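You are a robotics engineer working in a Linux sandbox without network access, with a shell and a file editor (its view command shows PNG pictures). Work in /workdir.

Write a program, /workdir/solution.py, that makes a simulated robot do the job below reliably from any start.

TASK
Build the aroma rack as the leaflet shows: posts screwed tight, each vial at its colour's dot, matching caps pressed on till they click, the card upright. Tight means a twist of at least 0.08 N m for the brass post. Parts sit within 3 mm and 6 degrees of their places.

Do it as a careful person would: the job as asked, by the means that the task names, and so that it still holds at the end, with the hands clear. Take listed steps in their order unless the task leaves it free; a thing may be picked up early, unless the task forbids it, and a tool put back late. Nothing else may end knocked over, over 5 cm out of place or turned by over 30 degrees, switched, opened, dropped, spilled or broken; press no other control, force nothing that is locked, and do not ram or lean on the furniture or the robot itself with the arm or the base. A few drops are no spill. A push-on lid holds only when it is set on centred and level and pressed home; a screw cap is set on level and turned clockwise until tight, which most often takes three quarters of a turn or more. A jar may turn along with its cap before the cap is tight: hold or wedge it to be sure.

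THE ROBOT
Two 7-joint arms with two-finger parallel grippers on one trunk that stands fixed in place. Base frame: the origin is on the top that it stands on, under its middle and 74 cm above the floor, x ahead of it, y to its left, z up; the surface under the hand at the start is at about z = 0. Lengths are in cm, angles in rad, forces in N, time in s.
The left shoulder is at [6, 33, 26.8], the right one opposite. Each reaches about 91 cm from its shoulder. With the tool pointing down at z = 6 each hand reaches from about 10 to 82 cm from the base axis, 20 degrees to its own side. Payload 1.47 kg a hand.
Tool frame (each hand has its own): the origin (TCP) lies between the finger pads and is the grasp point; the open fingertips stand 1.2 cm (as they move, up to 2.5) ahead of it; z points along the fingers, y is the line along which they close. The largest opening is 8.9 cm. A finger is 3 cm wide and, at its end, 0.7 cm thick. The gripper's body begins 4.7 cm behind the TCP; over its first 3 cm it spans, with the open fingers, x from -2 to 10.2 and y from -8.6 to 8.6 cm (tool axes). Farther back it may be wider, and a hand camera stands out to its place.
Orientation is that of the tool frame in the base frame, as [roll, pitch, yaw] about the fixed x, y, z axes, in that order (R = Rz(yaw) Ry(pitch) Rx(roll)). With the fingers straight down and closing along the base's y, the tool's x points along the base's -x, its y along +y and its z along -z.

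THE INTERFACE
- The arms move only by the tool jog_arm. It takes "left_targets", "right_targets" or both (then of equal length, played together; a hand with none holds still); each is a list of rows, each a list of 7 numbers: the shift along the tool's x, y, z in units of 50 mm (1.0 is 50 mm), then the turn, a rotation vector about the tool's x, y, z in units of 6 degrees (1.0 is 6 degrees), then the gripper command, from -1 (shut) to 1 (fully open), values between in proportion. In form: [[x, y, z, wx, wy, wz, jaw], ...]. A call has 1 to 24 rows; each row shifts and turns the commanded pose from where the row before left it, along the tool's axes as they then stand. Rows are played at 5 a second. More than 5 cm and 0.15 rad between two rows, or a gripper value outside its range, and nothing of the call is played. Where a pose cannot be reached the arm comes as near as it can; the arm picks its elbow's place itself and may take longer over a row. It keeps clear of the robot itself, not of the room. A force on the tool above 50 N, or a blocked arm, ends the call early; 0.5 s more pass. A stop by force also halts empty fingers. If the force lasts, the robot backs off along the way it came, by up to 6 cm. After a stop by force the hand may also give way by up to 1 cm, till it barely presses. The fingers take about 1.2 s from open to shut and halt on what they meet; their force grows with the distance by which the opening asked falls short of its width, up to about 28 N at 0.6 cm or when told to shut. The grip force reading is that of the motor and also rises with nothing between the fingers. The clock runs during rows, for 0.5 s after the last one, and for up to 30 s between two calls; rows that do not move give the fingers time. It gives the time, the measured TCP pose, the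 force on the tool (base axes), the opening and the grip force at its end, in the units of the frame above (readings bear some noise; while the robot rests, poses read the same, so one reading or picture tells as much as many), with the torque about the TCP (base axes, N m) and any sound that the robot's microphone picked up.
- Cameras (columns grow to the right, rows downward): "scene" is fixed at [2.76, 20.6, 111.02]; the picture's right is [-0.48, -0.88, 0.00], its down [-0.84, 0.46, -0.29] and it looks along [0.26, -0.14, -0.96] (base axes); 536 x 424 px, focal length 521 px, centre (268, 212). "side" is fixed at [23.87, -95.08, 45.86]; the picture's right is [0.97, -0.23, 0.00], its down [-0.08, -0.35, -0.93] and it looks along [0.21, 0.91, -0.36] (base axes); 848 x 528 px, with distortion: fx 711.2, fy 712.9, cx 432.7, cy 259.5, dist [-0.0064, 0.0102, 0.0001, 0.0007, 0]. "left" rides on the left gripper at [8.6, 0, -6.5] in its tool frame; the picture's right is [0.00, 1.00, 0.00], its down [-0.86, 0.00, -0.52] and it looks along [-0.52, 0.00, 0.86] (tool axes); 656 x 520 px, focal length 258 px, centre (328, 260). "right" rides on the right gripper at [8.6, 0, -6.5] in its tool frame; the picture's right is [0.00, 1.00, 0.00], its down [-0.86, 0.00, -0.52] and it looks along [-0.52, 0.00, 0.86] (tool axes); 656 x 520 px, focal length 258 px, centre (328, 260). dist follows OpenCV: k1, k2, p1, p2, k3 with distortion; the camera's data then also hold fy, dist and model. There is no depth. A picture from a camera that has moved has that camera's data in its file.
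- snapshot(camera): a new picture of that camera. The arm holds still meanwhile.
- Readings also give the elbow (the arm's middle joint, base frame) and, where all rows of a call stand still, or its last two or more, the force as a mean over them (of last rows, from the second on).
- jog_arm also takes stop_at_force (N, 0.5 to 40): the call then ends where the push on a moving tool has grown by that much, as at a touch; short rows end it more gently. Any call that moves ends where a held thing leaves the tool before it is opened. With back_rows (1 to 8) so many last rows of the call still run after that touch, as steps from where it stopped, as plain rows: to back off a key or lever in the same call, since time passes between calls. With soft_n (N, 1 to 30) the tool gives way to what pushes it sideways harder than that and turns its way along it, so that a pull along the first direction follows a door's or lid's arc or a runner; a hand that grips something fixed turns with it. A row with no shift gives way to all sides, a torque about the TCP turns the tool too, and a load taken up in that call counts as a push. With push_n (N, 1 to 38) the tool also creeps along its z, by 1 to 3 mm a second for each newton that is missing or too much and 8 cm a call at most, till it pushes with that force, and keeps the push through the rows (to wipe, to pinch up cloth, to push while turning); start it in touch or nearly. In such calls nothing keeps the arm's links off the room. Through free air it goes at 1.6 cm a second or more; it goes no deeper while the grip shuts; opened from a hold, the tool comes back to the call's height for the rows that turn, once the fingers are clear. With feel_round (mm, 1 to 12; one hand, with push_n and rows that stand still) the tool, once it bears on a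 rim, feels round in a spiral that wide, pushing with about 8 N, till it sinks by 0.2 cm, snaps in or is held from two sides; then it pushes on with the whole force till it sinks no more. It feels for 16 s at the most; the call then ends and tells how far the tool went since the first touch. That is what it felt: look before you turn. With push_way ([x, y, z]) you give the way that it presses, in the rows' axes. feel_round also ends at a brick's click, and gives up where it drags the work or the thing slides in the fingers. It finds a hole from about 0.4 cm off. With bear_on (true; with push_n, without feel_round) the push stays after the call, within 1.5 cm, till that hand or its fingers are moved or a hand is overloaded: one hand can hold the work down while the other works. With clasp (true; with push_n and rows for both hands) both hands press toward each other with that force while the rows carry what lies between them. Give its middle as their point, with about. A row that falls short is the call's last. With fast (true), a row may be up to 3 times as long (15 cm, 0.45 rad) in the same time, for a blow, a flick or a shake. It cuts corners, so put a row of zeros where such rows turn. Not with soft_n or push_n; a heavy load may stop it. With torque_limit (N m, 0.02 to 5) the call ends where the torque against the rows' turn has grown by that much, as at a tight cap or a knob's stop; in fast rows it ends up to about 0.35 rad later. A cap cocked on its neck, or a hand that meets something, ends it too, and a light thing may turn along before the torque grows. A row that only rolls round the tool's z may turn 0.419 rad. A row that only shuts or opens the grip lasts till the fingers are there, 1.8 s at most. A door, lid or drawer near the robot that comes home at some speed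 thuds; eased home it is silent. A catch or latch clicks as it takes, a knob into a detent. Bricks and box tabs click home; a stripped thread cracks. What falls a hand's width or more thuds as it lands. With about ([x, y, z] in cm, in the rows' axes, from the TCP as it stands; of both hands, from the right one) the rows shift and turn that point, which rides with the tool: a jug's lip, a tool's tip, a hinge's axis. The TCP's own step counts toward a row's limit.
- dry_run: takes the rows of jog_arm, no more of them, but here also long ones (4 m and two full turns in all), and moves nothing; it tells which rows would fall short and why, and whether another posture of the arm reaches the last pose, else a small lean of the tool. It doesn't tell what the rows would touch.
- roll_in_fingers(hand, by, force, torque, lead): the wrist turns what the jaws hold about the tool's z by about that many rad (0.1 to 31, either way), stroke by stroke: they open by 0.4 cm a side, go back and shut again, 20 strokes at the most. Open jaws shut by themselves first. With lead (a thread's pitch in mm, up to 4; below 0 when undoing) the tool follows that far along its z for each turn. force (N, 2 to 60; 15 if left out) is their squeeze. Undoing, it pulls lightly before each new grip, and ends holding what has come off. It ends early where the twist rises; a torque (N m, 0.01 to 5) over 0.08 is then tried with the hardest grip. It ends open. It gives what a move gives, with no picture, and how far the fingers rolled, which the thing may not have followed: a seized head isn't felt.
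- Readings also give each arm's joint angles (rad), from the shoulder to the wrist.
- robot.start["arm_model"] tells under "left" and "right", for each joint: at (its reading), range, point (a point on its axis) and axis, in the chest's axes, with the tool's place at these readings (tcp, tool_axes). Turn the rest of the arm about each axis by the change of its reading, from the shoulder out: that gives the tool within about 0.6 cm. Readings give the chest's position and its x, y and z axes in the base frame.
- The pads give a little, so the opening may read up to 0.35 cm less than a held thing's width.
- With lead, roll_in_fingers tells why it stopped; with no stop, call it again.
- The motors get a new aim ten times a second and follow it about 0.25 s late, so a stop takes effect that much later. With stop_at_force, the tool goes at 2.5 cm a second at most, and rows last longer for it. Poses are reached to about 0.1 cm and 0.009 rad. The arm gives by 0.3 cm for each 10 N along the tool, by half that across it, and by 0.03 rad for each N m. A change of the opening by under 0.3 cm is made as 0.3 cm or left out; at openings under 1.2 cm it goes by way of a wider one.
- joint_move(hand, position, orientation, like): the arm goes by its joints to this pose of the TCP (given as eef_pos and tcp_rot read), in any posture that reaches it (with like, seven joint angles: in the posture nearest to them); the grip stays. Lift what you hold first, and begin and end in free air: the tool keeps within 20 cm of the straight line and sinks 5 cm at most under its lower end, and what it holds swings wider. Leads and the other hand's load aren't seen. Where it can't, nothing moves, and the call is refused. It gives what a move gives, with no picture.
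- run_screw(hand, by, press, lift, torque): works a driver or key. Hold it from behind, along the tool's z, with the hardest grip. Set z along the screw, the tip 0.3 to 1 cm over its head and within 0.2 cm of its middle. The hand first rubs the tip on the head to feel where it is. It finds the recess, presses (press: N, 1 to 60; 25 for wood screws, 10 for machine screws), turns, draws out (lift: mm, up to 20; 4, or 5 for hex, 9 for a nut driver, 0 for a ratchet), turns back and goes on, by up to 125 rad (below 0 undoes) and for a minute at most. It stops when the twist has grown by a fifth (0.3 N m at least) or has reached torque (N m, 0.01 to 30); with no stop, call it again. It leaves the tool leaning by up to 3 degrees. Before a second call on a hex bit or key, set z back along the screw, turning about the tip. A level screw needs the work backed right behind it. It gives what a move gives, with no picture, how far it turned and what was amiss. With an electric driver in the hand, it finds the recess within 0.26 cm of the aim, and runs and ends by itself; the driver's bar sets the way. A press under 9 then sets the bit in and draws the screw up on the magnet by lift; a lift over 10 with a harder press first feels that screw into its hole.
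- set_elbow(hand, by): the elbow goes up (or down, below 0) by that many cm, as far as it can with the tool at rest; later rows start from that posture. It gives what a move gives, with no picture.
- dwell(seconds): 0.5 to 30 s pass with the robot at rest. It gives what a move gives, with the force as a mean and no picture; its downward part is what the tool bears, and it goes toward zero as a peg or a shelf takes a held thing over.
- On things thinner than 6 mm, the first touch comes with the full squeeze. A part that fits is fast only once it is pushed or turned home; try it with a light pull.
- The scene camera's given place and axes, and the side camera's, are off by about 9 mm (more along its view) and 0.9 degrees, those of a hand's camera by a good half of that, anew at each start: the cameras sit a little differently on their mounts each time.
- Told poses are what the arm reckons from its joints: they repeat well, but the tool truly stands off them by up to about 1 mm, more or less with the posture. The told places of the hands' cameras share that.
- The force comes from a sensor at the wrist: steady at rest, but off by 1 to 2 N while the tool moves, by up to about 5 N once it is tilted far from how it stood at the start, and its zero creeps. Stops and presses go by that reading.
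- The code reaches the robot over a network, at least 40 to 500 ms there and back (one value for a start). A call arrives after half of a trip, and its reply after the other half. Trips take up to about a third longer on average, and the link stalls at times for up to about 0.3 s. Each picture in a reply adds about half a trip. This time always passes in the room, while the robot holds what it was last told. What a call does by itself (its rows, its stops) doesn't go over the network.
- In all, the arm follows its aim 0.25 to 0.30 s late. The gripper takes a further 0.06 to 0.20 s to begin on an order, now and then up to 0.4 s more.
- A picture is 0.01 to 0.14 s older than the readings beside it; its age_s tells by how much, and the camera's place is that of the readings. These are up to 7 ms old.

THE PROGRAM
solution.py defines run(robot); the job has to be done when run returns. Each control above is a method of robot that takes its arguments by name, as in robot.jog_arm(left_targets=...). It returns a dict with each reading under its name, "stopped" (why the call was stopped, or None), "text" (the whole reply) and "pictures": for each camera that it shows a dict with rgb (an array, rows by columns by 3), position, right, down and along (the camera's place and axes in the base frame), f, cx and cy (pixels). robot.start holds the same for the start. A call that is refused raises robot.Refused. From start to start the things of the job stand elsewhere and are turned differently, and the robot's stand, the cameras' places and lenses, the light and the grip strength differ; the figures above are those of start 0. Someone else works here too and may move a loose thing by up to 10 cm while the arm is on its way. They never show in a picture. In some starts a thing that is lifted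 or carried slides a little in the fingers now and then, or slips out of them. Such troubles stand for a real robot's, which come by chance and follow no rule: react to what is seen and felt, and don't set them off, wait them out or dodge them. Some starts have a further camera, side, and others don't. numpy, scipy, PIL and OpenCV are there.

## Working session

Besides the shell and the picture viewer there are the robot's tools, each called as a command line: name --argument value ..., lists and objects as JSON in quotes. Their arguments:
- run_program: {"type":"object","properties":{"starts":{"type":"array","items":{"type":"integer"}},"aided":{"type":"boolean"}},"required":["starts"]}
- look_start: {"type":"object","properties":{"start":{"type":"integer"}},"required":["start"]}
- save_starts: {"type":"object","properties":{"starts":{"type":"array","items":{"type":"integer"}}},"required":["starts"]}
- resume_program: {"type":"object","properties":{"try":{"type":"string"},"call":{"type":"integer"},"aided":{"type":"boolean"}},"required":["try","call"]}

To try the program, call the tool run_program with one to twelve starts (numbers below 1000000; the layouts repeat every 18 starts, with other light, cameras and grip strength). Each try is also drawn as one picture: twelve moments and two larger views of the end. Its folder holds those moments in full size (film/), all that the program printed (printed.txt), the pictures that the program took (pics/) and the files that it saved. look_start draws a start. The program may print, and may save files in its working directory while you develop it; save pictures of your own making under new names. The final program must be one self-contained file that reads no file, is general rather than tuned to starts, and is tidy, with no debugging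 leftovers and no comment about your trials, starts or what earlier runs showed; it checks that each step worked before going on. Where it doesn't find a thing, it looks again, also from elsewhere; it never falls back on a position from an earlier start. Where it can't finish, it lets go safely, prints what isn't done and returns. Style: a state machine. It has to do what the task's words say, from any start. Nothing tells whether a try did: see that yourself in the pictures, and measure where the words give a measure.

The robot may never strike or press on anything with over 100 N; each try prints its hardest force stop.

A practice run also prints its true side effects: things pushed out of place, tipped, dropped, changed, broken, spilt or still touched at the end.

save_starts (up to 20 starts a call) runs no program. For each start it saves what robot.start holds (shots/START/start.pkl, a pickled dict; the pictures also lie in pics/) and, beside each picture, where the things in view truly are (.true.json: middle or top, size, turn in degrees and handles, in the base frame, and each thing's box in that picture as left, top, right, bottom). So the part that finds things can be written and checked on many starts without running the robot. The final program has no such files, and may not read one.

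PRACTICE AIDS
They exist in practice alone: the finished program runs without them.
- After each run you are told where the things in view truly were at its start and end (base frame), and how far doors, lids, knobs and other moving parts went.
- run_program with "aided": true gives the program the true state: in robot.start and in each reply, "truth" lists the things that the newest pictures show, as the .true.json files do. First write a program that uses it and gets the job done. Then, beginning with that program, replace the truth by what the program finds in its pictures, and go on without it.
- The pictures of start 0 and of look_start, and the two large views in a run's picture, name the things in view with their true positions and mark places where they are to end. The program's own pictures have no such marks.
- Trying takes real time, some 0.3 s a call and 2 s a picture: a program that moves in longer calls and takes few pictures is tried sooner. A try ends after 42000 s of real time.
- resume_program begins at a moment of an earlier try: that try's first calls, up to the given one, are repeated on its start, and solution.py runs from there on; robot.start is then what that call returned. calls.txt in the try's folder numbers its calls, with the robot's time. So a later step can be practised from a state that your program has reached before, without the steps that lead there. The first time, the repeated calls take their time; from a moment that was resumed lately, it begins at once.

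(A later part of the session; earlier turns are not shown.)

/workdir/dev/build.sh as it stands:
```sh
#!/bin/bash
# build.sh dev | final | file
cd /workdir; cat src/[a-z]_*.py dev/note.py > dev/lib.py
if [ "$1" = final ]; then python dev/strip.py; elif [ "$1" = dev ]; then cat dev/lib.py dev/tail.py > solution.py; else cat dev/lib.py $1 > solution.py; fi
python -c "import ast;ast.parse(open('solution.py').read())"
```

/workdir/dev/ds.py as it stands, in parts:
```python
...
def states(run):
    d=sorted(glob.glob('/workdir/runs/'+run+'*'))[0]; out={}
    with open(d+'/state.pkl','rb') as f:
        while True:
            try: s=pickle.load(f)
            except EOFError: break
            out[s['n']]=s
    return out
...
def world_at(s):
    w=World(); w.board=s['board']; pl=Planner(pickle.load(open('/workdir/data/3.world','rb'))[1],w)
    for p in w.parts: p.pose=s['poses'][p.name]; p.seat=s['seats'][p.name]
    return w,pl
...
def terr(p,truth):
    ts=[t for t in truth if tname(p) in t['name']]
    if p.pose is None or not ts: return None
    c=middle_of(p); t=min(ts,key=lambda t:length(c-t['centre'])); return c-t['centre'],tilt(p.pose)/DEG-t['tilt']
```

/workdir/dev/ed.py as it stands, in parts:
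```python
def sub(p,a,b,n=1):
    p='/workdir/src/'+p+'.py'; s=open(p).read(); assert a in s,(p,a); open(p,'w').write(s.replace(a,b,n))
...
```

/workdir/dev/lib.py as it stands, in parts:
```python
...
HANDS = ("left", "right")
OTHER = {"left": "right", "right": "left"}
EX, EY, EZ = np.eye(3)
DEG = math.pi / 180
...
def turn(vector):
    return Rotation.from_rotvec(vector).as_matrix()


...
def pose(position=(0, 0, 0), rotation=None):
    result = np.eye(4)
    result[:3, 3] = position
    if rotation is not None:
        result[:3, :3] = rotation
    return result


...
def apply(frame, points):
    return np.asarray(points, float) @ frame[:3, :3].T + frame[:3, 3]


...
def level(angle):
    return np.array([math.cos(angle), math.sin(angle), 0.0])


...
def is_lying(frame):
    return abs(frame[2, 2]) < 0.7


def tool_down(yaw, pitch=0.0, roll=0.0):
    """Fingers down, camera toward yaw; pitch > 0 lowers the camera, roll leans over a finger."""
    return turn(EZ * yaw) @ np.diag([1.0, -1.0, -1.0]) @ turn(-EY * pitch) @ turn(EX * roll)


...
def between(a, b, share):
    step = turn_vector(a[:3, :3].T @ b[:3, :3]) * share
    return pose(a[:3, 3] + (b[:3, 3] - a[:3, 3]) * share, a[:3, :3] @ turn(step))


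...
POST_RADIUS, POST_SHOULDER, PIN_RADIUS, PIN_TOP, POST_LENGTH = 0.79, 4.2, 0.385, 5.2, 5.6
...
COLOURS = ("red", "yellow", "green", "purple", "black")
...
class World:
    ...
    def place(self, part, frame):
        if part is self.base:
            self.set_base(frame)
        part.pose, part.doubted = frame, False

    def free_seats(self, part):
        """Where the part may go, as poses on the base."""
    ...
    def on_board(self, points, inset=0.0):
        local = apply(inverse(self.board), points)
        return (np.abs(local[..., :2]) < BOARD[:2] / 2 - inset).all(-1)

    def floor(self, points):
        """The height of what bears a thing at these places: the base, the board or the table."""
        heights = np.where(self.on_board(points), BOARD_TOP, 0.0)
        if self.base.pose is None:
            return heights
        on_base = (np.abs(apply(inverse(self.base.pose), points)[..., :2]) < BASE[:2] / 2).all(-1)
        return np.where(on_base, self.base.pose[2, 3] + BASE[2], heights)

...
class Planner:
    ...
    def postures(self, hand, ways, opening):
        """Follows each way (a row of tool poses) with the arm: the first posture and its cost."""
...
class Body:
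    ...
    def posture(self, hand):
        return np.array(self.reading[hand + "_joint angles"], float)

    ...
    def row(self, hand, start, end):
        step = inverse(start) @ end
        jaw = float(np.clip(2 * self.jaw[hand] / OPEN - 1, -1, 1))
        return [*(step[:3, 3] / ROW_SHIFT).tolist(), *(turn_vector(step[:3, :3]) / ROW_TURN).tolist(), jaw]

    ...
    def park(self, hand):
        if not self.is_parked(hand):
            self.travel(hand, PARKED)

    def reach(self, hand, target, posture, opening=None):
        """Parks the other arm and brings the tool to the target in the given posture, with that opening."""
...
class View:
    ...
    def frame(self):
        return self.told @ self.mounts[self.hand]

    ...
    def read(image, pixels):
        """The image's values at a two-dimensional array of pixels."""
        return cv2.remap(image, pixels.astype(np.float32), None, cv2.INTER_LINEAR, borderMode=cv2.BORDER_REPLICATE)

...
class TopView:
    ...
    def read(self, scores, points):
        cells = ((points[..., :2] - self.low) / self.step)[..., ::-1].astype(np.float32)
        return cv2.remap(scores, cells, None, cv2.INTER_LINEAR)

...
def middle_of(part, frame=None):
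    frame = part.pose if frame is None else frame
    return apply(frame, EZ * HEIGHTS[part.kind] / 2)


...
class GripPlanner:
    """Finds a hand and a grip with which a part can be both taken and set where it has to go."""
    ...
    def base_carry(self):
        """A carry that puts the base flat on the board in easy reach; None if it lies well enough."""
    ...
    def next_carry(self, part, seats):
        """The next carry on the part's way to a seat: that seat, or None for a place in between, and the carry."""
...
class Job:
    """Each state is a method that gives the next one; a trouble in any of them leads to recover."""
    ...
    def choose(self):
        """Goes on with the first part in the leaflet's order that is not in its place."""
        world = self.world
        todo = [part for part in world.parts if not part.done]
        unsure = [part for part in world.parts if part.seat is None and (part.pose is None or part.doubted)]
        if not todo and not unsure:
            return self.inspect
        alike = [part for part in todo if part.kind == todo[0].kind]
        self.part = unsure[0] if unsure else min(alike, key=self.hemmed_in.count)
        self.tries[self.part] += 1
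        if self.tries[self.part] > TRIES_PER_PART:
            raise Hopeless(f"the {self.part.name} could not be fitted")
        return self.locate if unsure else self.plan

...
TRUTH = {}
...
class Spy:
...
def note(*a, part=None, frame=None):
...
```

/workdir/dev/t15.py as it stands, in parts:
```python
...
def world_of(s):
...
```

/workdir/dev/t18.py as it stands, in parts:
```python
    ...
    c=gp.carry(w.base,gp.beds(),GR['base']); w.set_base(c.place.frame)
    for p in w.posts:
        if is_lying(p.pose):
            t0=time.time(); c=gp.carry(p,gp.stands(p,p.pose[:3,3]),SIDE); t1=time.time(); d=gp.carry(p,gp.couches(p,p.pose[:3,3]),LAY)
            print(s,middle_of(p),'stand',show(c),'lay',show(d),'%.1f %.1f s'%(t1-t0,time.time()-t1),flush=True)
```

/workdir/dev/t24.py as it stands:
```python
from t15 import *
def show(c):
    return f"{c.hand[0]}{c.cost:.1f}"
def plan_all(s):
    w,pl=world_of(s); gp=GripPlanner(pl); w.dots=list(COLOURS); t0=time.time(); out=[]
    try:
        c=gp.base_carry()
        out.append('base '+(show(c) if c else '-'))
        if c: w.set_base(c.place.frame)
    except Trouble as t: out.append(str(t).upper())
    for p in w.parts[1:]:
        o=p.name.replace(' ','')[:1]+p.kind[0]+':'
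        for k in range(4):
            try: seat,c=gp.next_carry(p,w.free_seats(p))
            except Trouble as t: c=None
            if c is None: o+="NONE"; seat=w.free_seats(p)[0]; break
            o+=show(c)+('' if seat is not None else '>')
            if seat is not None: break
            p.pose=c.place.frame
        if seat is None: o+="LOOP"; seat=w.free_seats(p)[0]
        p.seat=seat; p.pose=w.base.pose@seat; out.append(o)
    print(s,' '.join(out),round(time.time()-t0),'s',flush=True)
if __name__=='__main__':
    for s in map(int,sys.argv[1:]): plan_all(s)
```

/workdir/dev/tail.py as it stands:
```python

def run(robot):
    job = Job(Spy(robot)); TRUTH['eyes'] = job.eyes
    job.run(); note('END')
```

```bash
cd /workdir/dev && cat p7.py | cut -c1-240; head -c 3500 ../runs/022_start0/printed.txt; cat ../runs/022_start0/log.txt 2>/dev/null | head -40 | cut -c1-220
```

```text
def run(robot):
    job = Job(Spy(robot)); TRUTH['eyes'] = job.eyes; body = job.body; pl = body.planner
    out = []
    for hand, side in (('left', 1), ('right', -1)):
        body.park(OTHER[hand])
        arm = pl.arms[hand]
        for yaw0 in (0, 120, -120):
            t = pose((34, -8 * side, 32), tool_down(yaw0 * DEG))
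            q, c = pl.postures(hand, t[None, None], OPEN)
            try: body.travel(hand, q[0], t)
            except Trouble as e: note('T', e); continue
            for foot in (OTHER[hand], hand):
                col = pl.arms[foot].foot
                for z in (4, 16, 30):
                    for dy in (-40, 0, 40):
                        for b in (0, 45, 90):
                            if foot == hand and (z == 30 or hand == 'right'): continue
                            if hand == 'right' and dy: continue
                            d = level(b * DEG * (-np.sign(col[1])))
                            R = tool_down((yaw0 + dy) * DEG)
                            ps = [body.aim[hand], pose(col + 27 * d + 30 * EZ + 6 * EX, R)] + [pose(col + r * d + z * EZ, R) for r in np.linspace(27, 7, 21)]
                            rows = [body.row(hand, a, b_) for a, b_ in zip(ps, ps[1:])]
                            try: r = robot.dry_run(**{hand + '_targets': rows}); txt = r['text']
                            except robot.Refused as e: txt = 'REF ' + str(e)
                            out.append(dict(hand=hand, foot=foot, z=z, yaw=yaw0 + dy, b=b, poses=ps, text=txt, q={h: body.posture(h) for h in HANDS}))
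        pickle.dump(out, open('dry.pkl', 'wb'))
    hand = 'right'; arm = pl.arms[hand]
    t = pose((40, -8, 32), tool_down(0)); q = pl.postures(hand, t[None, None], OPEN)[0][0]
    for a in (0, -1.4, 1.4, -1.55, 1.65, 0, -1.8, 1.8, 0, -2.3, 2.3, 0, -2.8, 0.2, -2.8, 0.6, 0):
        g = q.copy(); g[6] = a; tool = arm.tool(g[None])[0]
        try:
            r = body.call('joint_move', hand=hand, position=tool[:3, 3].tolist(), orientation=Rotation.from_matrix(tool[:3, :3]).as_euler('xyz').tolist(), like=g.tolist())
            note('ok', a, body.posture(hand), sound(body))
        except Trouble as e: note('no', a, e)
[9 93s p0] ok 0 [ 0.65 -0.19 -0.02  1.98 -0.    1.35  0.  ]  
[10 96s p0] ok -1.40 [ 0.65 -0.19 -0.02  1.98 -0.    1.35 -1.4 ]  
[11 100s p0] ok 1.40 [ 0.61 -0.2   0.03  1.99  0.01  1.35  1.4 ]  
[12 104s p0] ok -1.55 [ 0.65 -0.19 -0.01  1.98 -0.    1.35 -1.55]  
[13 109s p0] ok 1.65 [ 0.61 -0.2   0.02  1.99  0.    1.35  1.64]  
[14 112s p0] ok 0 [ 0.64 -0.2  -0.01  1.99  0.    1.35 -0.  ]  
[15 115s p0] ok -1.80 [ 0.69 -0.19 -0.05  1.98 -0.01  1.35 -1.79]  
[16 120s p0] ok 1.80 [ 0.54 -0.2   0.09  1.99  0.02  1.35  1.78]  
[17 123s p0] ok 0 [ 0.66 -0.2  -0.02  1.99 -0.    1.35  0.  ]  
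[18 127s p0] ok -2.30 [ 0.67 -0.19 -0.03  1.98 -0.01  1.35 -2.3 ]  
[19 133s p0] ok 2.30 [ 0.58 -0.2   0.05  1.99  0.01  1.35  2.29]  
[20 137s p0] ok 0 [ 0.66 -0.19 -0.02  1.98 -0.    1.35  0.  ]  
[21 141s p0] ok -2.80 [ 0.7  -0.19 -0.06  1.98 -0.01  1.35 -2.79]  
[22 146s p0] ok 0.20 [ 0.6  -0.19  0.03  1.98  0.01  1.35  0.19]  
[23 150s p0] ok -2.80 [ 0.66 -0.19 -0.02  1.98 -0.    1.35 -2.8 ]  
[24 155s p0] ok 0.60 [ 0.54 -0.19  0.09  1.98  0.02  1.36  0.58]  
[25 157s p0] ok 0 [ 0.58 -0.19  0.05  1.98  0.01  1.36 -0.01]  
```

```bash
cd /workdir && cat > dev/p10.py <<'E'

def run(robot):
    job = Job(Spy(robot)); TRUTH['eyes'] = job.eyes; body = job.body; pl = body.planner
    out = []
    for hand in ('right', 'left'):
        body.park(OTHER[hand])
        col = pl.arms['left'].foot
        for b in (-55, -80):
            d = level(b * DEG)
            for cam in (90, -90, 180):
                R0 = tool_down((b + cam) * DEG)
                def ori(lean): return turn(np.cross(EZ, d) * lean * DEG) @ R0
                t = pose(col + 22 * d + 24 * EZ, ori(35))
                low = pose(col + 14 * d + 3 * EZ, ori(35))
                q, c = pl.postures(hand, np.array([[t, between(t, low, .33), between(t, low, .66), low]]), 1.0)
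                if c[0] == np.inf: note('no posture', hand, b, cam); continue
                try: body.reach(hand, t, q[0], 1.0)
                except Trouble as e: note('T', e); continue
                for lean in (20, 30, 45, 60):
                    R = ori(lean)
                    rs = np.linspace(15, 5, 21)
                    ps = [body.aim[hand], pose(col + 17 * d + 3 * EZ, R)] + [pose(col + r * d + 2.5 * EZ, R) for r in rs]
                    rows = [body.row(hand, a, b_) for a, b_ in zip(ps, ps[1:])]
                    try: r = robot.dry_run(**{hand + '_targets': rows}); txt = r['text']
                    except robot.Refused as e: txt = 'REF ' + str(e)
                    out.append(dict(hand=hand, b=b, cam=cam, lean=lean, poses=ps, text=txt, q={h: body.posture(h) for h in HANDS}))
                    note(hand, b, cam, lean, txt[:260])
        pickle.dump(out, open('dry.pkl', 'wb'))
E
dev/build.sh dev/p10.py
```

```text
(no output)
```

run_program --starts '[3]' --aided true

```text
start 3: the program ran to its end; ended at 9 s after 3 calls; force stops 0; side effects: none; picture: runs/026_start3/film.png
truly, at the start (base frame, cm): aroma rack base middle [20.4, 2.2, 2.6], turned -90.0 degrees; holed rail middle [33.0, -1.2, 1.4], turned 85.0 degrees; cherry vial middle [28.2, 27.2, 5.8], turned -90.0 degrees; lemon vial middle [25.2, 34.2, 5.8], turned -90.0 degrees; mint vial middle [35.2, 27.2, 5.8], turned -90.0 degrees; violet vial middle [18.2, 34.2, 5.8], turned -90.0 degrees; pepper vial middle [32.2, 34.2, 5.8], turned -90.0 degrees; key card middle [40.2, -25.8, 5.4], turned -90.0 degrees; brass post middle [12.8, 24.7, 1.1], turned -145.0 degrees; brass post middle [21.3, -19.5, 1.7], turned 150.0 degrees; red vial cap middle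 [25.2, -29.8, 1.8], turned -90.0 degrees; yellow vial cap middle [26.1, -21.6, 1.8], turned -93.0 degrees; green vial cap middle [30.4, -33.8, 1.8], turned 11.0 degrees; purple vial cap middle [32.6, -26.1, 1.8], turned -67.0 degrees; black vial cap middle [18.2, -29.8, 1.8], turned -90.0 degrees; beige work board middle [30.7, 2.2, 1.6], turned -90.0 degrees
truly, at the end (base frame, cm): aroma rack base middle [20.4, 2.2, 2.6], turned -90.0 degrees; holed rail middle [33.0, -1.2, 1.4], turned 85.0 degrees; cherry vial middle [28.2, 27.2, 5.8], turned -90.0 degrees; lemon vial middle [25.2, 34.2, 5.8], turned -90.0 degrees; mint vial middle [35.2, 27.2, 5.8], turned -90.0 degrees; violet vial middle [18.2, 34.2, 5.8], turned -90.0 degrees; pepper vial middle [32.2, 34.2, 5.8], turned -90.0 degrees; key card middle [40.2, -25.8, 5.4], turned -90.0 degrees; brass post middle [12.8, 24.7, 1.1], turned -145.0 degrees; brass post middle [21.3, -19.5, 1.7], turned 150.0 degrees; red vial cap middle [25.2, -29.8, 1.8], turned -90.0 degrees; yellow vial cap middle [26.1, -21.6, 1.8], turned -93.0 degrees; green vial cap middle [30.4, -33.8, 1.8], turned 11.0 degrees; purple vial cap middle [32.6, -26.1, 1.8], turned -67.0 degrees; black vial cap middle [18.2, -29.8, 1.8], turned -90.0 degrees
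```

```bash
cd /workdir && cat runs/026_start3/log.txt | cut -c1-200; sed -i 's/        col = pl.arms\[.left.\].foot/        job.world.board = flat_pose(30.7, 2.2, 0); col = pl.arms["left"].foot/; s/low = pose(col + 14 \* d + 3 \* EZ, ori(35))/low = pose(col + 16 * d + 5 * EZ, ori(35))/' dev/p10.py; dev/build.sh dev/p10.py
```

```text
[1 4s p0] no posture right -55 90 
[1 4s p0] no posture right -55 -90 
[1 4s p0] no posture right -55 180 
[1 4s p0] no posture right -80 90 
[1 4s p0] no posture right -80 -90 
[1 4s p0] no posture right -80 180 
[3 9s p0] no posture left -55 90 
[3 9s p0] no posture left -55 -90 
[3 9s p0] no posture left -55 180 
[3 9s p0] no posture left -80 90 
[3 9s p0] no posture left -80 -90 
[3 9s p0] no posture left -80 180 
```

run_program --starts '[3]'

```text
start 3: the program ran to its end; ended at 58 s after 53 calls; force stops 0; side effects: none; picture: runs/027_start3/film.png
truly, at the start (base frame, cm): aroma rack base middle [20.4, 2.2, 2.6], turned -90.0 degrees; holed rail middle [33.0, -1.2, 1.4], turned 85.0 degrees; cherry vial middle [28.2, 27.2, 5.8], turned -90.0 degrees; lemon vial middle [25.2, 34.2, 5.8], turned -90.0 degrees; mint vial middle [35.2, 27.2, 5.8], turned -90.0 degrees; violet vial middle [18.2, 34.2, 5.8], turned -90.0 degrees; pepper vial middle [32.2, 34.2, 5.8], turned -90.0 degrees; key card middle [40.2, -25.8, 5.4], turned -90.0 degrees; brass post middle [12.8, 24.7, 1.1], turned -145.0 degrees; brass post middle [21.3, -19.5, 1.7], turned 150.0 degrees; red vial cap middle [25.2, -29.8, 1.8], turned -90.0 degrees; yellow vial cap middle [26.1, -21.6, 1.8], turned -93.0 degrees; green vial cap middle [30.4, -33.8, 1.8], turned 11.0 degrees; purple vial cap middle [32.6, -26.1, 1.8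], turned -67.0 degrees; black vial cap middle [18.2, -29.8, 1.8], turned -90.0 degrees; beige work board middle [30.7, 2.2, 1.6], turned -90.0 degrees
truly, at the end (base frame, cm): aroma rack base middle [20.4, 2.2, 2.6], turned -90.0 degrees; holed rail middle [33.0, -1.2, 1.4], turned 85.0 degrees; cherry vial middle [28.2, 27.2, 5.8], turned -90.0 degrees; lemon vial middle [25.2, 34.2, 5.8], turned -90.0 degrees; mint vial middle [35.2, 27.2, 5.8], turned -90.0 degrees; violet vial middle [18.2, 34.2, 5.8], turned -90.0 degrees; pepper vial middle [32.2, 34.2, 5.8], turned -90.0 degrees; key card middle [40.2, -25.8, 5.4], turned -90.0 degrees; brass post middle [12.8, 24.7, 1.1], turned -145.0 degrees; brass post middle [21.3, -19.5, 1.7], turned 150.0 degrees; red vial cap middle [25.2, -29.8, 1.8], turned -90.0 degrees; yellow vial cap middle [26.1, -21.6, 1.8], turned -93.0 degrees; green vial cap middle [30.4, -33.8, 1.8], turned 11.0 degrees; purple vial cap middle [32.6, -26.1, 1.8], turned -67.0 degrees; black vial cap middle [18.2, -29.8, 1.8], turned -90.0 degrees; beige work board middle [30.7, 2.2, 1.6], turned -90.0 degrees
```

```bash
cd /workdir && cat runs/027_start3/log.txt | cut -c1-230
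```

```text
[4 11s p0] right -55 90 20 right hand would fall short: row 10, 11, 12, 13, 14, 15, 16, 17, 18, 19, 20, 21, 22 (row 10: the arm would meet the robot's body; short by 0.6 cm and 0.0 rad; no clear posture reaches the last pose from 
[4 11s p0] right -55 90 30 right hand would fall short: row 12, 13, 14, 15, 16, 17, 18, 19, 20, 21, 22 (row 12: the arm would meet the robot's body; short by 0.6 cm and 0.0 rad; no clear posture reaches the last pose from here) 
[4 11s p0] right -55 90 45 right hand would fall short: row 14, 15, 16, 17, 18, 19, 20, 21, 22 (row 14: the arm would meet the robot's body; short by 0.5 cm and 0.0 rad; no clear posture reaches the last pose from here) 
[4 11s p0] right -55 90 60 right hand would fall short: row 13, 14, 15, 16, 17, 18, 19, 20, 21, 22 (row 13: the arm would meet the robot's body; short by 0.5 cm and 0.0 rad; no clear posture reaches the last pose from here) 
[4 11s p0] no posture right -55 -90 
[6 15s p0] right -55 180 20 right hand would fall short: row 5, 6, 7, 8, 9, 10, 11, 12, 13, 14, 15, 16, 17, 18, 19, 20, 21, 22 (row 5: the arm would meet the robot's body; short by 0.3 cm and 0.0 rad; no clear posture reaches the 
[6 15s p0] right -55 180 30 right hand would fall short: row 10, 11, 12, 13, 14, 15, 16, 17, 18, 19, 20, 21, 22 (row 10: the arm would meet the robot's body; short by 0.6 cm and 0.0 rad; no clear posture reaches the last pose from
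[6 15s p0] right -55 180 45 right hand would fall short: row 15, 16, 17, 18, 19, 20, 21, 22 (row 15: the arm would meet the robot's body; short by 0.5 cm and 0.0 rad; no clear posture reaches the last pose from here) 
[6 15s p0] right -55 180 60 right hand would fall short: row 14, 15, 16, 17, 18, 19, 20, 21, 22 (row 14: the arm would meet the robot's body; short by 0.4 cm and 0.0 rad; no clear posture reaches the last pose from here) 
[6 15s p0] no posture right -80 90 
[6 15s p0] no posture right -80 -90 
[6 15s p0] no posture right -80 180 
[11 26s p0] left -55 90 20 left hand would fall short: row 9, 10, 11, 12, 13, 14, 15, 16, 17, 18, 19, 20, 21, 22 (row 9: joint 4 at its end (1 is at the shoulder); short by 0.3 cm and 0.0 rad; no clear posture reaches the last pos
[11 26s p0] left -55 90 30 left hand would fall short: row 12, 13, 14, 15, 16, 17, 18, 19, 20, 21, 22 (row 12: the arm would meet the robot's body; short by 0.6 cm and 0.0 rad; no clear posture reaches the last pose from here) 
[11 26s p0] left -55 90 45 left hand would fall short: row 14, 15, 16, 17, 18, 19, 20, 21, 22 (row 14: the arm would meet the robot's body; short by 0.6 cm and 0.0 rad; no clear posture reaches the last pose from here) 
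[11 26s p0] left -55 90 60 left hand would fall short: row 13, 14, 15, 16, 17, 18, 19, 20, 21, 22 (row 13: the arm would meet the robot's body; short by 0.6 cm and 0.0 rad; no clear posture reaches the last pose from here) 
[13 32s p0] left -55 -90 20 left hand would fall short: row 9, 10, 11, 12, 13, 14, 15, 16, 17, 18, 19, 20, 21, 22 (row 9: joint 4 at its end (1 is at the shoulder); short by 0.4 cm and 0.0 rad; no clear posture reaches the last po
[13 32s p0] left -55 -90 30 left hand would fall short: row 12, 13, 14, 15, 16, 17, 18, 19, 20, 21, 22 (row 12: the arm would meet the robot's body; short by 0.6 cm and 0.0 rad; no clear posture reaches the last pose from here) 
[13 32s p0] left -55 -90 45 left hand would fall short: row 14, 15, 16, 17, 18, 19, 20, 21, 22 (row 14: the arm would meet the robot's body; short by 0.6 cm and 0.0 rad; no clear posture reaches the last pose from here) 
[13 32s p0] left -55 -90 60 left hand would fall short: row 13, 14, 15, 16, 17, 18, 19, 20, 21, 22 (row 13: the arm would meet the robot's body; short by 0.5 cm and 0.0 rad; no clear posture reaches the last pose from here) 
[15 40s p0] left -55 180 20 left hand would fall short: row 5, 6, 7, 8, 9, 10, 11, 12, 13, 14, 15, 16, 17, 18, 19, 20, 21, 22 (row 5: the arm would meet the robot's body; short by 0.3 cm and 0.0 rad; no clear posture reaches the l
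[15 40s p0] left -55 180 30 left hand would fall short: row 10, 11, 12, 13, 14, 15, 16, 17, 18, 19, 20, 21, 22 (row 10: the arm would meet the robot's body; short by 0.6 cm and 0.0 rad; no clear posture reaches the last pose from 
[15 40s p0] left -55 180 45 left hand would fall short: row 15, 16, 17, 18, 19, 20, 21, 22 (row 15: the arm would meet the robot's body; short by 0.5 cm and 0.0 rad; no clear posture reaches the last pose from here) 
[15 40s p0] left -55 180 60 left hand would fall short: row 14, 15, 16, 17, 18, 19, 20, 21, 22 (row 14: the arm would meet the robot's body; short by 0.4 cm and 0.0 rad; no clear posture reaches the last pose from here) 
[17 44s p0] left -80 90 20 left hand would fall short: row 11, 12, 13, 14, 15, 16, 17, 18, 19, 20, 21, 22 (row 11: the arm would meet the robot's body; short by 0.5 cm and 0.0 rad; no clear posture reaches the last pose from here)
[17 44s p0] left -80 90 30 left hand would fall short: row 13, 14, 15, 16, 17, 18, 19, 20, 21, 22 (row 13: the arm would meet the robot's body; short by 0.4 cm and 0.0 rad; no clear posture reaches the last pose from here) 
[17 44s p0] left -80 90 45 left hand would fall short: row 15, 16, 17, 18, 19, 20, 21, 22 (row 15: the arm would meet the robot's body; short by 0.3 cm and 0.0 rad; no clear posture reaches the last pose from here) 
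[17 44s p0] left -80 90 60 left hand would fall short: row 14, 15, 16, 17, 18, 19, 20, 21, 22 (row 14: the arm would meet the robot's body; short by 0.3 cm and 0.0 rad; no clear posture reaches the last pose from here) 
[19 50s p0] left -80 -90 20 left hand would fall short: row 11, 12, 13, 14, 15, 16, 17, 18, 19, 20, 21, 22 (row 11: the arm would meet the robot's body; short by 0.5 cm and 0.0 rad; no clear posture reaches the last pose from here
[19 50s p0] left -80 -90 30 left hand would fall short: row 13, 14, 15, 16, 17, 18, 19, 20, 21, 22 (row 13: the arm would meet the robot's body; short by 0.4 cm and 0.0 rad; no clear posture reaches the last pose from here) 
[19 50s p0] left -80 -90 45 left hand would fall short: row 15, 16, 17, 18, 19, 20, 21, 22 (row 15: the arm would meet the robot's body; short by 0.3 cm and 0.0 rad; no clear posture reaches the last pose from here) 
[19 50s p0] left -80 -90 60 left hand would fall short: row 14, 15, 16, 17, 18, 19, 20, 21, 22 (row 14: the arm would meet the robot's body; short by 0.3 cm and 0.0 rad; no clear posture reaches the last pose from here) 
[21 57s p0] left -80 180 20 left hand would fall short: row 5, 6, 7, 8, 9, 10, 11, 12, 13, 14, 15, 16, 17, 18, 19, 20, 21, 22 (row 5: the arm would meet the robot's body; short by 0.4 cm and 0.0 rad; no clear posture reaches the l
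[21 57s p0] left -80 180 30 left hand would fall short: row 10, 11, 12, 13, 14, 15, 16, 17, 18, 19, 20, 21, 22 (row 10: the arm would meet the robot's body; short by 0.5 cm and 0.0 rad; no clear posture reaches the last pose from 
[21 57s p0] left -80 180 45 left hand would fall short: row 16, 17, 18, 19, 20, 21, 22 (row 16: the arm would meet the robot's body; short by 0.5 cm and 0.0 rad; no clear posture reaches the last pose from here) 
[21 57s p0] left -80 180 60 left hand would fall short: row 16, 17, 18, 19, 20, 21, 22 (row 16: the arm would meet the robot's body; short by 0.7 cm and 0.0 rad; no clear posture reaches the last pose from here) 
```

```bash
cd /workdir/dev && cat ed.py && python - <<'E'
from ed import *
sub('z_job','''        alike = [part for part in todo if part.kind == todo[0].kind]
        self.part = unsure[0] if unsure else min(alike, key=self.hemmed_in.count)
''','''        perched = [part for part in todo if part not in unsure + self.hemmed_in and is_perched(part)]
        alike = perched or [part for part in todo if part.kind == todo[0].kind]
        self.part = unsure[0] if unsure else min(alike, key=self.hemmed_in.count)
''')
sub('z_job','''        """Goes on with the first part in the leaflet's order that is not in its place."""''',
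'''        """Goes on with the first part in the leaflet's order that is not in its place.

        A part that leans on an edge would roll away at the least nudge, so it is made safe first.
        """''')
E
grep -n "def is_fallen" -A6 ../src/*.py; cat t15.py | head -30
```

```text
def sub(p,a,b,n=1):
    p='/workdir/src/'+p+'.py'; s=open(p).read(); assert a in s,(p,a); open(p,'w').write(s.replace(a,b,n))
def cut(p,a,z,b):
    """replace from a up to (not including) z"""
    p='/workdir/src/'+p+'.py'; s=open(p).read(); i=s.index(a); j=s.index(z,i+1) if z else len(s); open(p,'w').write(s[:i]+b+s[j:])
../src/g_find.py:95:def is_fallen(part):
../src/g_find.py-96-    return part.kind in PAINTED and abs(part.pose[2, 2]) < 0.97
../src/g_find.py-97-
../src/g_find.py-98-
../src/g_find.py-99-def nearest_views(views, point, count, hiders=()):
../src/g_find.py-100-    views = [view for view in views if view.shows(point[None], hiders, 12)[0]]
../src/g_find.py-101-    return sorted(views, key=lambda view: length(view.frame[:3, 3] - point))[:count]
from ds import *
# offline: detect, store world, then plan all carries
import os
def world_of(s):
    fn=f'/workdir/data/{s}.world'
    if os.path.exists(fn): 
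        d,start=pickle.load(open(fn,'rb')); w=World(); w.board=d['board']
        for p in w.parts: p.pose=d[p.name]
        return w,Planner(start,w)
    allv,truth,w,start=loadcal(s); views=[v for v in allv if v.tag=='survey']; Planner(start,w)
    w.board=find_board(views); top=TopView()
    w.rail.pose=find_rail(views,w,top); w.card.pose=find_card(views,w,top)
    for parts in (w.vials,w.caps,w.posts):
        fr=find_standing(parts,views,w,top)
        if parts is w.posts: fr+=find_lying(parts,views,w,top)
        for p,(sc,f) in allot(parts,fr,views,w).items():
            if sc>0.3: p.pose=f
    if s==6: w.caps[4].pose=flat_pose(-5,-32.4,0)
    d={p.name:p.pose for p in w.parts}; d['board']=w.board
    pickle.dump((d,start),open(fn,'wb')); return world_of(s)
if __name__=='__main__':
    for s in map(int,sys.argv[1:]): world_of(s)
```

```bash
cd /workdir/dev && python - <<'E'
from ed import *
sub('g_find','''def nearest_views(''','''def is_perched(part):
    return part.kind == "post" and is_lying(part.pose) and abs(part.pose[2, 2]) > 0.05


def nearest_views(''')
sub('z_job','A part that leans on an edge','A post that leans on an edge')
s=open('t24.py').read()
s=s.replace('''    try:
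        c=gp.base_carry()''','''    for p in w.posts:
        if is_perched(p):
            seat,c=gp.next_carry(p,w.free_seats(p)); out.append('perched '+(show(c) if c else 'NONE'))
            if c: p.pose=c.place.frame; out.append(str(p.pose[:2,3]))
    try:
        c=gp.base_carry()''')
open('t24.py','w').write(s)
E
cd .. && dev/build.sh dev && cd dev && (python t24.py 3 9 14 & python t24.py 15 17; wait)
```

```text
15 perched r0.8 [35.72 23.22] base r1.1 pp:r0.5 pp:r0.7>r0.6 rr:r0.5 rv:l0.5 yv:l0.7 gv:l0.5 pv:l1.2 bv:l0.5 rc:l0.8 yc:r0.8 gc:l0.8 pc:l0.8 bc:l0.8 cc:r0.9 3 s
17 perched r2.4 [36.64 -1.86] base - pp:l0.9>r0.5 pp:l1.9>r0.5 rr:r0.6 rv:r0.5 yv:l1.2 gv:r0.5 pv:r1.4 bv:l0.6 rc:l0.9 yc:l0.8 gc:l0.8 pc:l0.8 bc:l1.4>r0.8 cc:r0.7 7 s
3 base r2.4 pp:l2.4>r0.5 pp:r4.2>r0.5 rr:l0.6 rv:r0.5 yv:l1.2 gv:l0.5 pv:r1.4 bv:l0.6 rc:l0.9 yc:l0.8 gc:l0.8 pc:l0.8 bc:l1.3>r0.8 cc:r0.6 17 s
9 perched l0.8 [ 34.66 -13.82] base r1.3 pp:r0.5 pp:r1.5>l0.9>r0.5 rr:l0.8 rv:r0.5 yv:l1.2 gv:l0.5 pv:r1.3 bv:l0.6 rc:l0.8 yc:l0.8 gc:l0.8 pc:r0.8 bc:l1.3>r0.8 cc:r0.6 5 s
14 perched r3.1 [32.32 17.21] base - pp:l2.2>r0.9>r0.5 pp:r0.5>l0.9>r0.6 rr:r0.6 rv:r0.5 yv:r1.0 gv:r0.6 pv:r1.5 bv:r0.6 rc:l0.9 yc:l0.8 gc:r0.8 pc:r0.8 bc:l1.4 cc:r0.8 11 s
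```

```bash
cd /workdir/dev && python - <<'E'
from t15 import *
w,pl=world_of(3)
for p in w.posts: print(middle_of(p),p.pose[:3,2])
for run in ('024_start381','024_start392','024_start395','024_start387','021_start363'):
    st=states(run)[25]; w,pl=world_at(st); w.dots=list(COLOURS); gp=GripPlanner(pl)
    for p in w.posts:
        print(run,p.name,middle_of(p),p.pose[:3,2],terr(p,st['truth']),is_perched(p))
        if is_perched(p):
            seat,c=gp.next_carry(p,w.free_seats(p)); print(c and (c.hand,c.cost,c.place.frame[:3,2:].T))
E
```

```text
[ 21.29 -19.46   1.78] [-0.79  0.62  0.01]
[12.8  24.8   1.17] [-0.64 -0.77  0.01]
024_start381 post 1 [ 21.35 -19.51   1.83] [-0.79  0.62 -0.  ] (array([ 0.05, -0.01,  0.13]), 0.0666711541835383) False
024_start381 post 2 [12.73 24.63  1.37] [-0.68 -0.7  -0.21] (array([-0.07, -0.07,  0.27]), -0.7242107833869653) True
('right', np.float64(3.2763430670080687), array([[-0.  , -0.  ,  1.  ],
       [42.67, -1.82,  0.9 ]]))
024_start392 post 1 [ 16.93 -23.28   1.89] [ 0.7   0.71 -0.01] (array([ 0.03, -0.08,  0.19]), 0.6868431754888604) False
024_start392 post 2 [11.57 23.51  0.92] [-0.95 -0.07 -0.29] (array([ 0.27,  0.11, -0.18]), 1.8657255334253477) True
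('right', np.float64(3.4504362600719176), array([[-0.71,  0.71,  0.  ],
       [43.56, 19.14,  1.69]]))
024_start395 post 1 [ 16.59 -22.53   1.8 ] [0.28 0.96 0.03] (array([-0.01, -0.03,  0.1 ]), -1.8376803048940076) False
024_start395 post 2 [12.46 24.21  0.99] [-0.79  0.61 -0.06] (array([-0.04, -0.09, -0.11]), -9.487377670268586) True
('right', np.float64(1.8817190338691243), array([[-0.71, -0.71, -0.  ],
       [38.67, 20.05,  1.69]]))
024_start387 post 1 [ 12.02 -19.65   1.12] [0.98 0.19 0.07] (array([ 0.02, -0.05,  0.12]), 0.1877975073728777) True
('left', np.float64(0.8439266447709366), array([[ -0.  ,  -0.  ,   1.  ],
       [ 34.68, -13.81,   0.9 ]]))
024_start387 post 2 [12.21 22.83  0.88] [-0.42  0.91  0.04] (array([0.01, 0.03, 0.08]), -2.1808028838544544) False
021_start363 post 1 [ 21.38 -19.51   1.89] [-0.79  0.62  0.02] (array([ 0.08, -0.01,  0.19]), -0.8612619589931683) False
021_start363 post 2 [12.72 24.65  1.34] [-0.68 -0.71 -0.2 ] (array([-0.08, -0.05,  0.24]), -1.6135269919004713) True
('left', np.float64(3.7095418478239526), array([[ 0.  , -0.  ,  1.  ],
       [40.66, 18.18,  0.9 ]]))
```

```bash
cd /workdir/dev && python - <<'E'
from ed import *
sub('g_find','''def is_perched(part):
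    return part.kind == "post" and is_lying(part.pose) and abs(part.pose[2, 2]) > 0.05


''','')
sub('c_world','''    def floor(self, points):''','''    def is_perched(self, part):
        """Whether the part is a post that lies across the board's edge."""
        ends = apply(part.pose, [-0.8 * EZ, (POST_LENGTH + 0.8) * EZ])
        return part.kind == "post" and is_lying(part.pose) and self.on_board(ends).sum() == 1

    def floor(self, points):''')
sub('z_job','and is_perched(part)]','and world.is_perched(part)]')
sub('z_job','A post that leans on an edge would roll',"A post across the board's edge would roll")
s=open('t24.py').read().replace('if is_perched(p)','if w.is_perched(p)'); open('t24.py','w').write(s)
E
cd .. && dev/build.sh dev && cd dev && (python t24.py 0 1 2 3 4 5 6 7 8 & python t24.py 9 10 11 12 13 14 15 16 17; wait)
```

```text
9 perched l0.8 [ 34.66 -13.82] base r1.3 pp:r0.5 pp:r1.5>l0.9>r0.5 rr:l0.8 rv:r0.5 yv:l1.2 gv:l0.5 pv:r1.3 bv:l0.6 rc:l0.8 yc:l0.8 gc:l0.8 pc:r0.8 bc:l1.3>r0.8 cc:r0.6 5 s
0 perched r2.0 [32.26 15.91] base l1.5 pp:r0.7>r0.5 pp:l1.0 rr:l0.6 rv:l0.6 yv:l0.8 gv:l0.5 pv:l1.3 bv:l0.5 rc:l0.8 yc:l0.8 gc:r0.8 pc:l0.8 bc:l0.8 cc:l1.2 5 s
10 base l1.4 pp:l1.5>l0.9>r0.5 pp:r2.2>l0.9>l0.5 rr:r0.6 rv:r0.5 yv:l1.2 gv:l0.5 pv:r1.3 bv:l0.6 rc:l0.8 yc:l0.8 gc:r0.8 pc:l0.8 bc:l1.4>l0.8 cc:r0.6 8 s
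1 base r3.9 pp:r1.5>l0.9>r0.5 pp:r2.0>l1.0>l0.5 rr:r0.6 rv:r0.5 yv:r0.9 gv:r0.5 pv:r1.5 bv:r0.5 rc:l0.8 yc:l0.8 gc:l0.8 pc:l0.8 bc:l1.3>l0.8 cc:r0.9 8 s
2 perched l1.2 [36.67 -1.72] base - pp:r0.8>r0.5 pp:r2.0>r0.5 rr:l0.6 rv:r0.5 yv:l1.2 gv:l0.5 pv:r1.3 bv:l0.6 rc:l0.9 yc:l0.8 gc:l1.7 pc:r0.8 bc:l0.8 cc:r0.7 5 s
11 perched r1.9 [39.7  13.25] base r2.4 pp:l1.2>l0.5 pp:r0.5 rr:r1.1 rv:l0.5 yv:r0.5 gv:l0.5 pv:r0.5 bv:l0.5 rc:l0.8 yc:l0.8 gc:r0.8 pc:r0.8 bc:l0.8 cc:r0.6 7 s
12 base - pp:r2.7>r0.5 pp:r0.5>l1.2>l0.6 rr:r0.6 rv:r0.5 yv:r0.6 gv:r0.6 pv:r1.1 bv:l0.6 rc:r1.7 yc:l0.8 gc:r0.8 pc:r0.8 bc:l1.6>r0.8 cc:r1.3 9 s
13 base r4.8 pp:r1.0>l0.5 pp:r4.0>r2.7>l0.5 rr:r0.6 rv:r0.5 yv:r0.5 gv:l0.5 pv:r0.5 bv:l0.5 rc:l0.8 yc:l0.8 gc:r0.8 pc:r0.8 bc:r1.8 cc:r1.1 7 s
3 perched r4.2 [40.71 18.23] base r2.4 pp:l2.4>r0.5 pp:r0.5 rr:l0.6 rv:r0.5 yv:l1.2 gv:l0.5 pv:r1.4 bv:l0.6 rc:l0.9 yc:l0.8 gc:l0.8 pc:l0.8 bc:l1.3>r0.8 cc:r0.6 17 s
4 perched r1.3 [ 36.99 -14.35] base r3.0 pp:l2.2>l0.9>r0.5 pp:r0.5 rr:l0.6 rv:r0.5 yv:r0.5 gv:l0.5 pv:r0.5 bv:l0.5 rc:r1.3 yc:l0.8 gc:r0.9 pc:r0.8 bc:l0.8 cc:r0.7 9 s
14 perched r3.1 [32.32 17.21] base - pp:l2.2>r0.9>r0.5 pp:r0.5>l0.9>r0.6 rr:r0.6 rv:r0.5 yv:r1.0 gv:r0.6 pv:r1.5 bv:r0.6 rc:l0.9 yc:l0.8 gc:r0.8 pc:r0.8 bc:l1.4 cc:r0.8 12 s
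15 perched r0.8 [35.72 23.22] base r1.1 pp:r0.5 pp:r0.7>r0.6 rr:r0.5 rv:l0.5 yv:l0.7 gv:l0.5 pv:l1.2 bv:l0.5 rc:l0.8 yc:r0.8 gc:l0.8 pc:l0.8 bc:l0.8 cc:r0.9 3 s
16 base r3.2 pp:r1.7>r1.3>r0.5 pp:l2.3>r1.0>r0.5 rr:r0.6 rv:l0.6 yv:l0.7 gv:l0.5 pv:l1.2 bv:l0.5 rc:l0.8 yc:l0.8 gc:l0.8 pc:r0.8 bc:l0.8 cc:r0.6 6 s
5 base - pp:l1.7>l0.8>r0.5 pp:r0.6>l0.7>l0.6 rr:r0.6 rv:r0.5 yv:r0.6 gv:l0.6 pv:r0.8 bv:l0.6 rc:r1.6 yc:l0.8 gc:r0.8 pc:r0.8 bc:l1.4>r0.8 cc:r1.3 13 s
17 perched r2.4 [36.64 -1.86] base - pp:l0.9>r0.5 pp:l1.9>r0.5 rr:r0.6 rv:r0.5 yv:l1.2 gv:r0.5 pv:r1.4 bv:l0.6 rc:l0.9 yc:l0.8 gc:l0.8 pc:l0.8 bc:l1.4>r0.8 cc:r0.7 8 s
6 base l5.2 pp:l2.0>l0.5 pp:r0.7 rr:l0.7 rv:r0.5 yv:r0.7 gv:l0.5 pv:r1.3 bv:r0.5 rc:r1.6 yc:l0.8 gc:r0.8 pc:l0.8 bc:r5.3>l0.8 cc:r1.1 7 s
7 base l2.3 pp:r1.9>l1.0>l0.5 pp:l2.9>r0.9>l0.6 rr:l0.6 rv:r0.5 yv:r0.5 gv:r0.5 pv:r0.5 bv:r0.5 rc:r0.9 yc:r0.8 gc:r0.8 pc:r0.8 bc:r2.1>l0.8 cc:r1.0 13 s
8 base r3.2 pp:r3.4>r0.8>l0.5 pp:r2.5>l1.0>r0.6 rr:r0.6 rv:r0.5 yv:l1.2 gv:l0.5 pv:r1.4 bv:l0.6 rc:l0.8 yc:l0.8 gc:l0.8 pc:r0.8 bc:l1.3>l0.8 cc:l1.3 11 s
```

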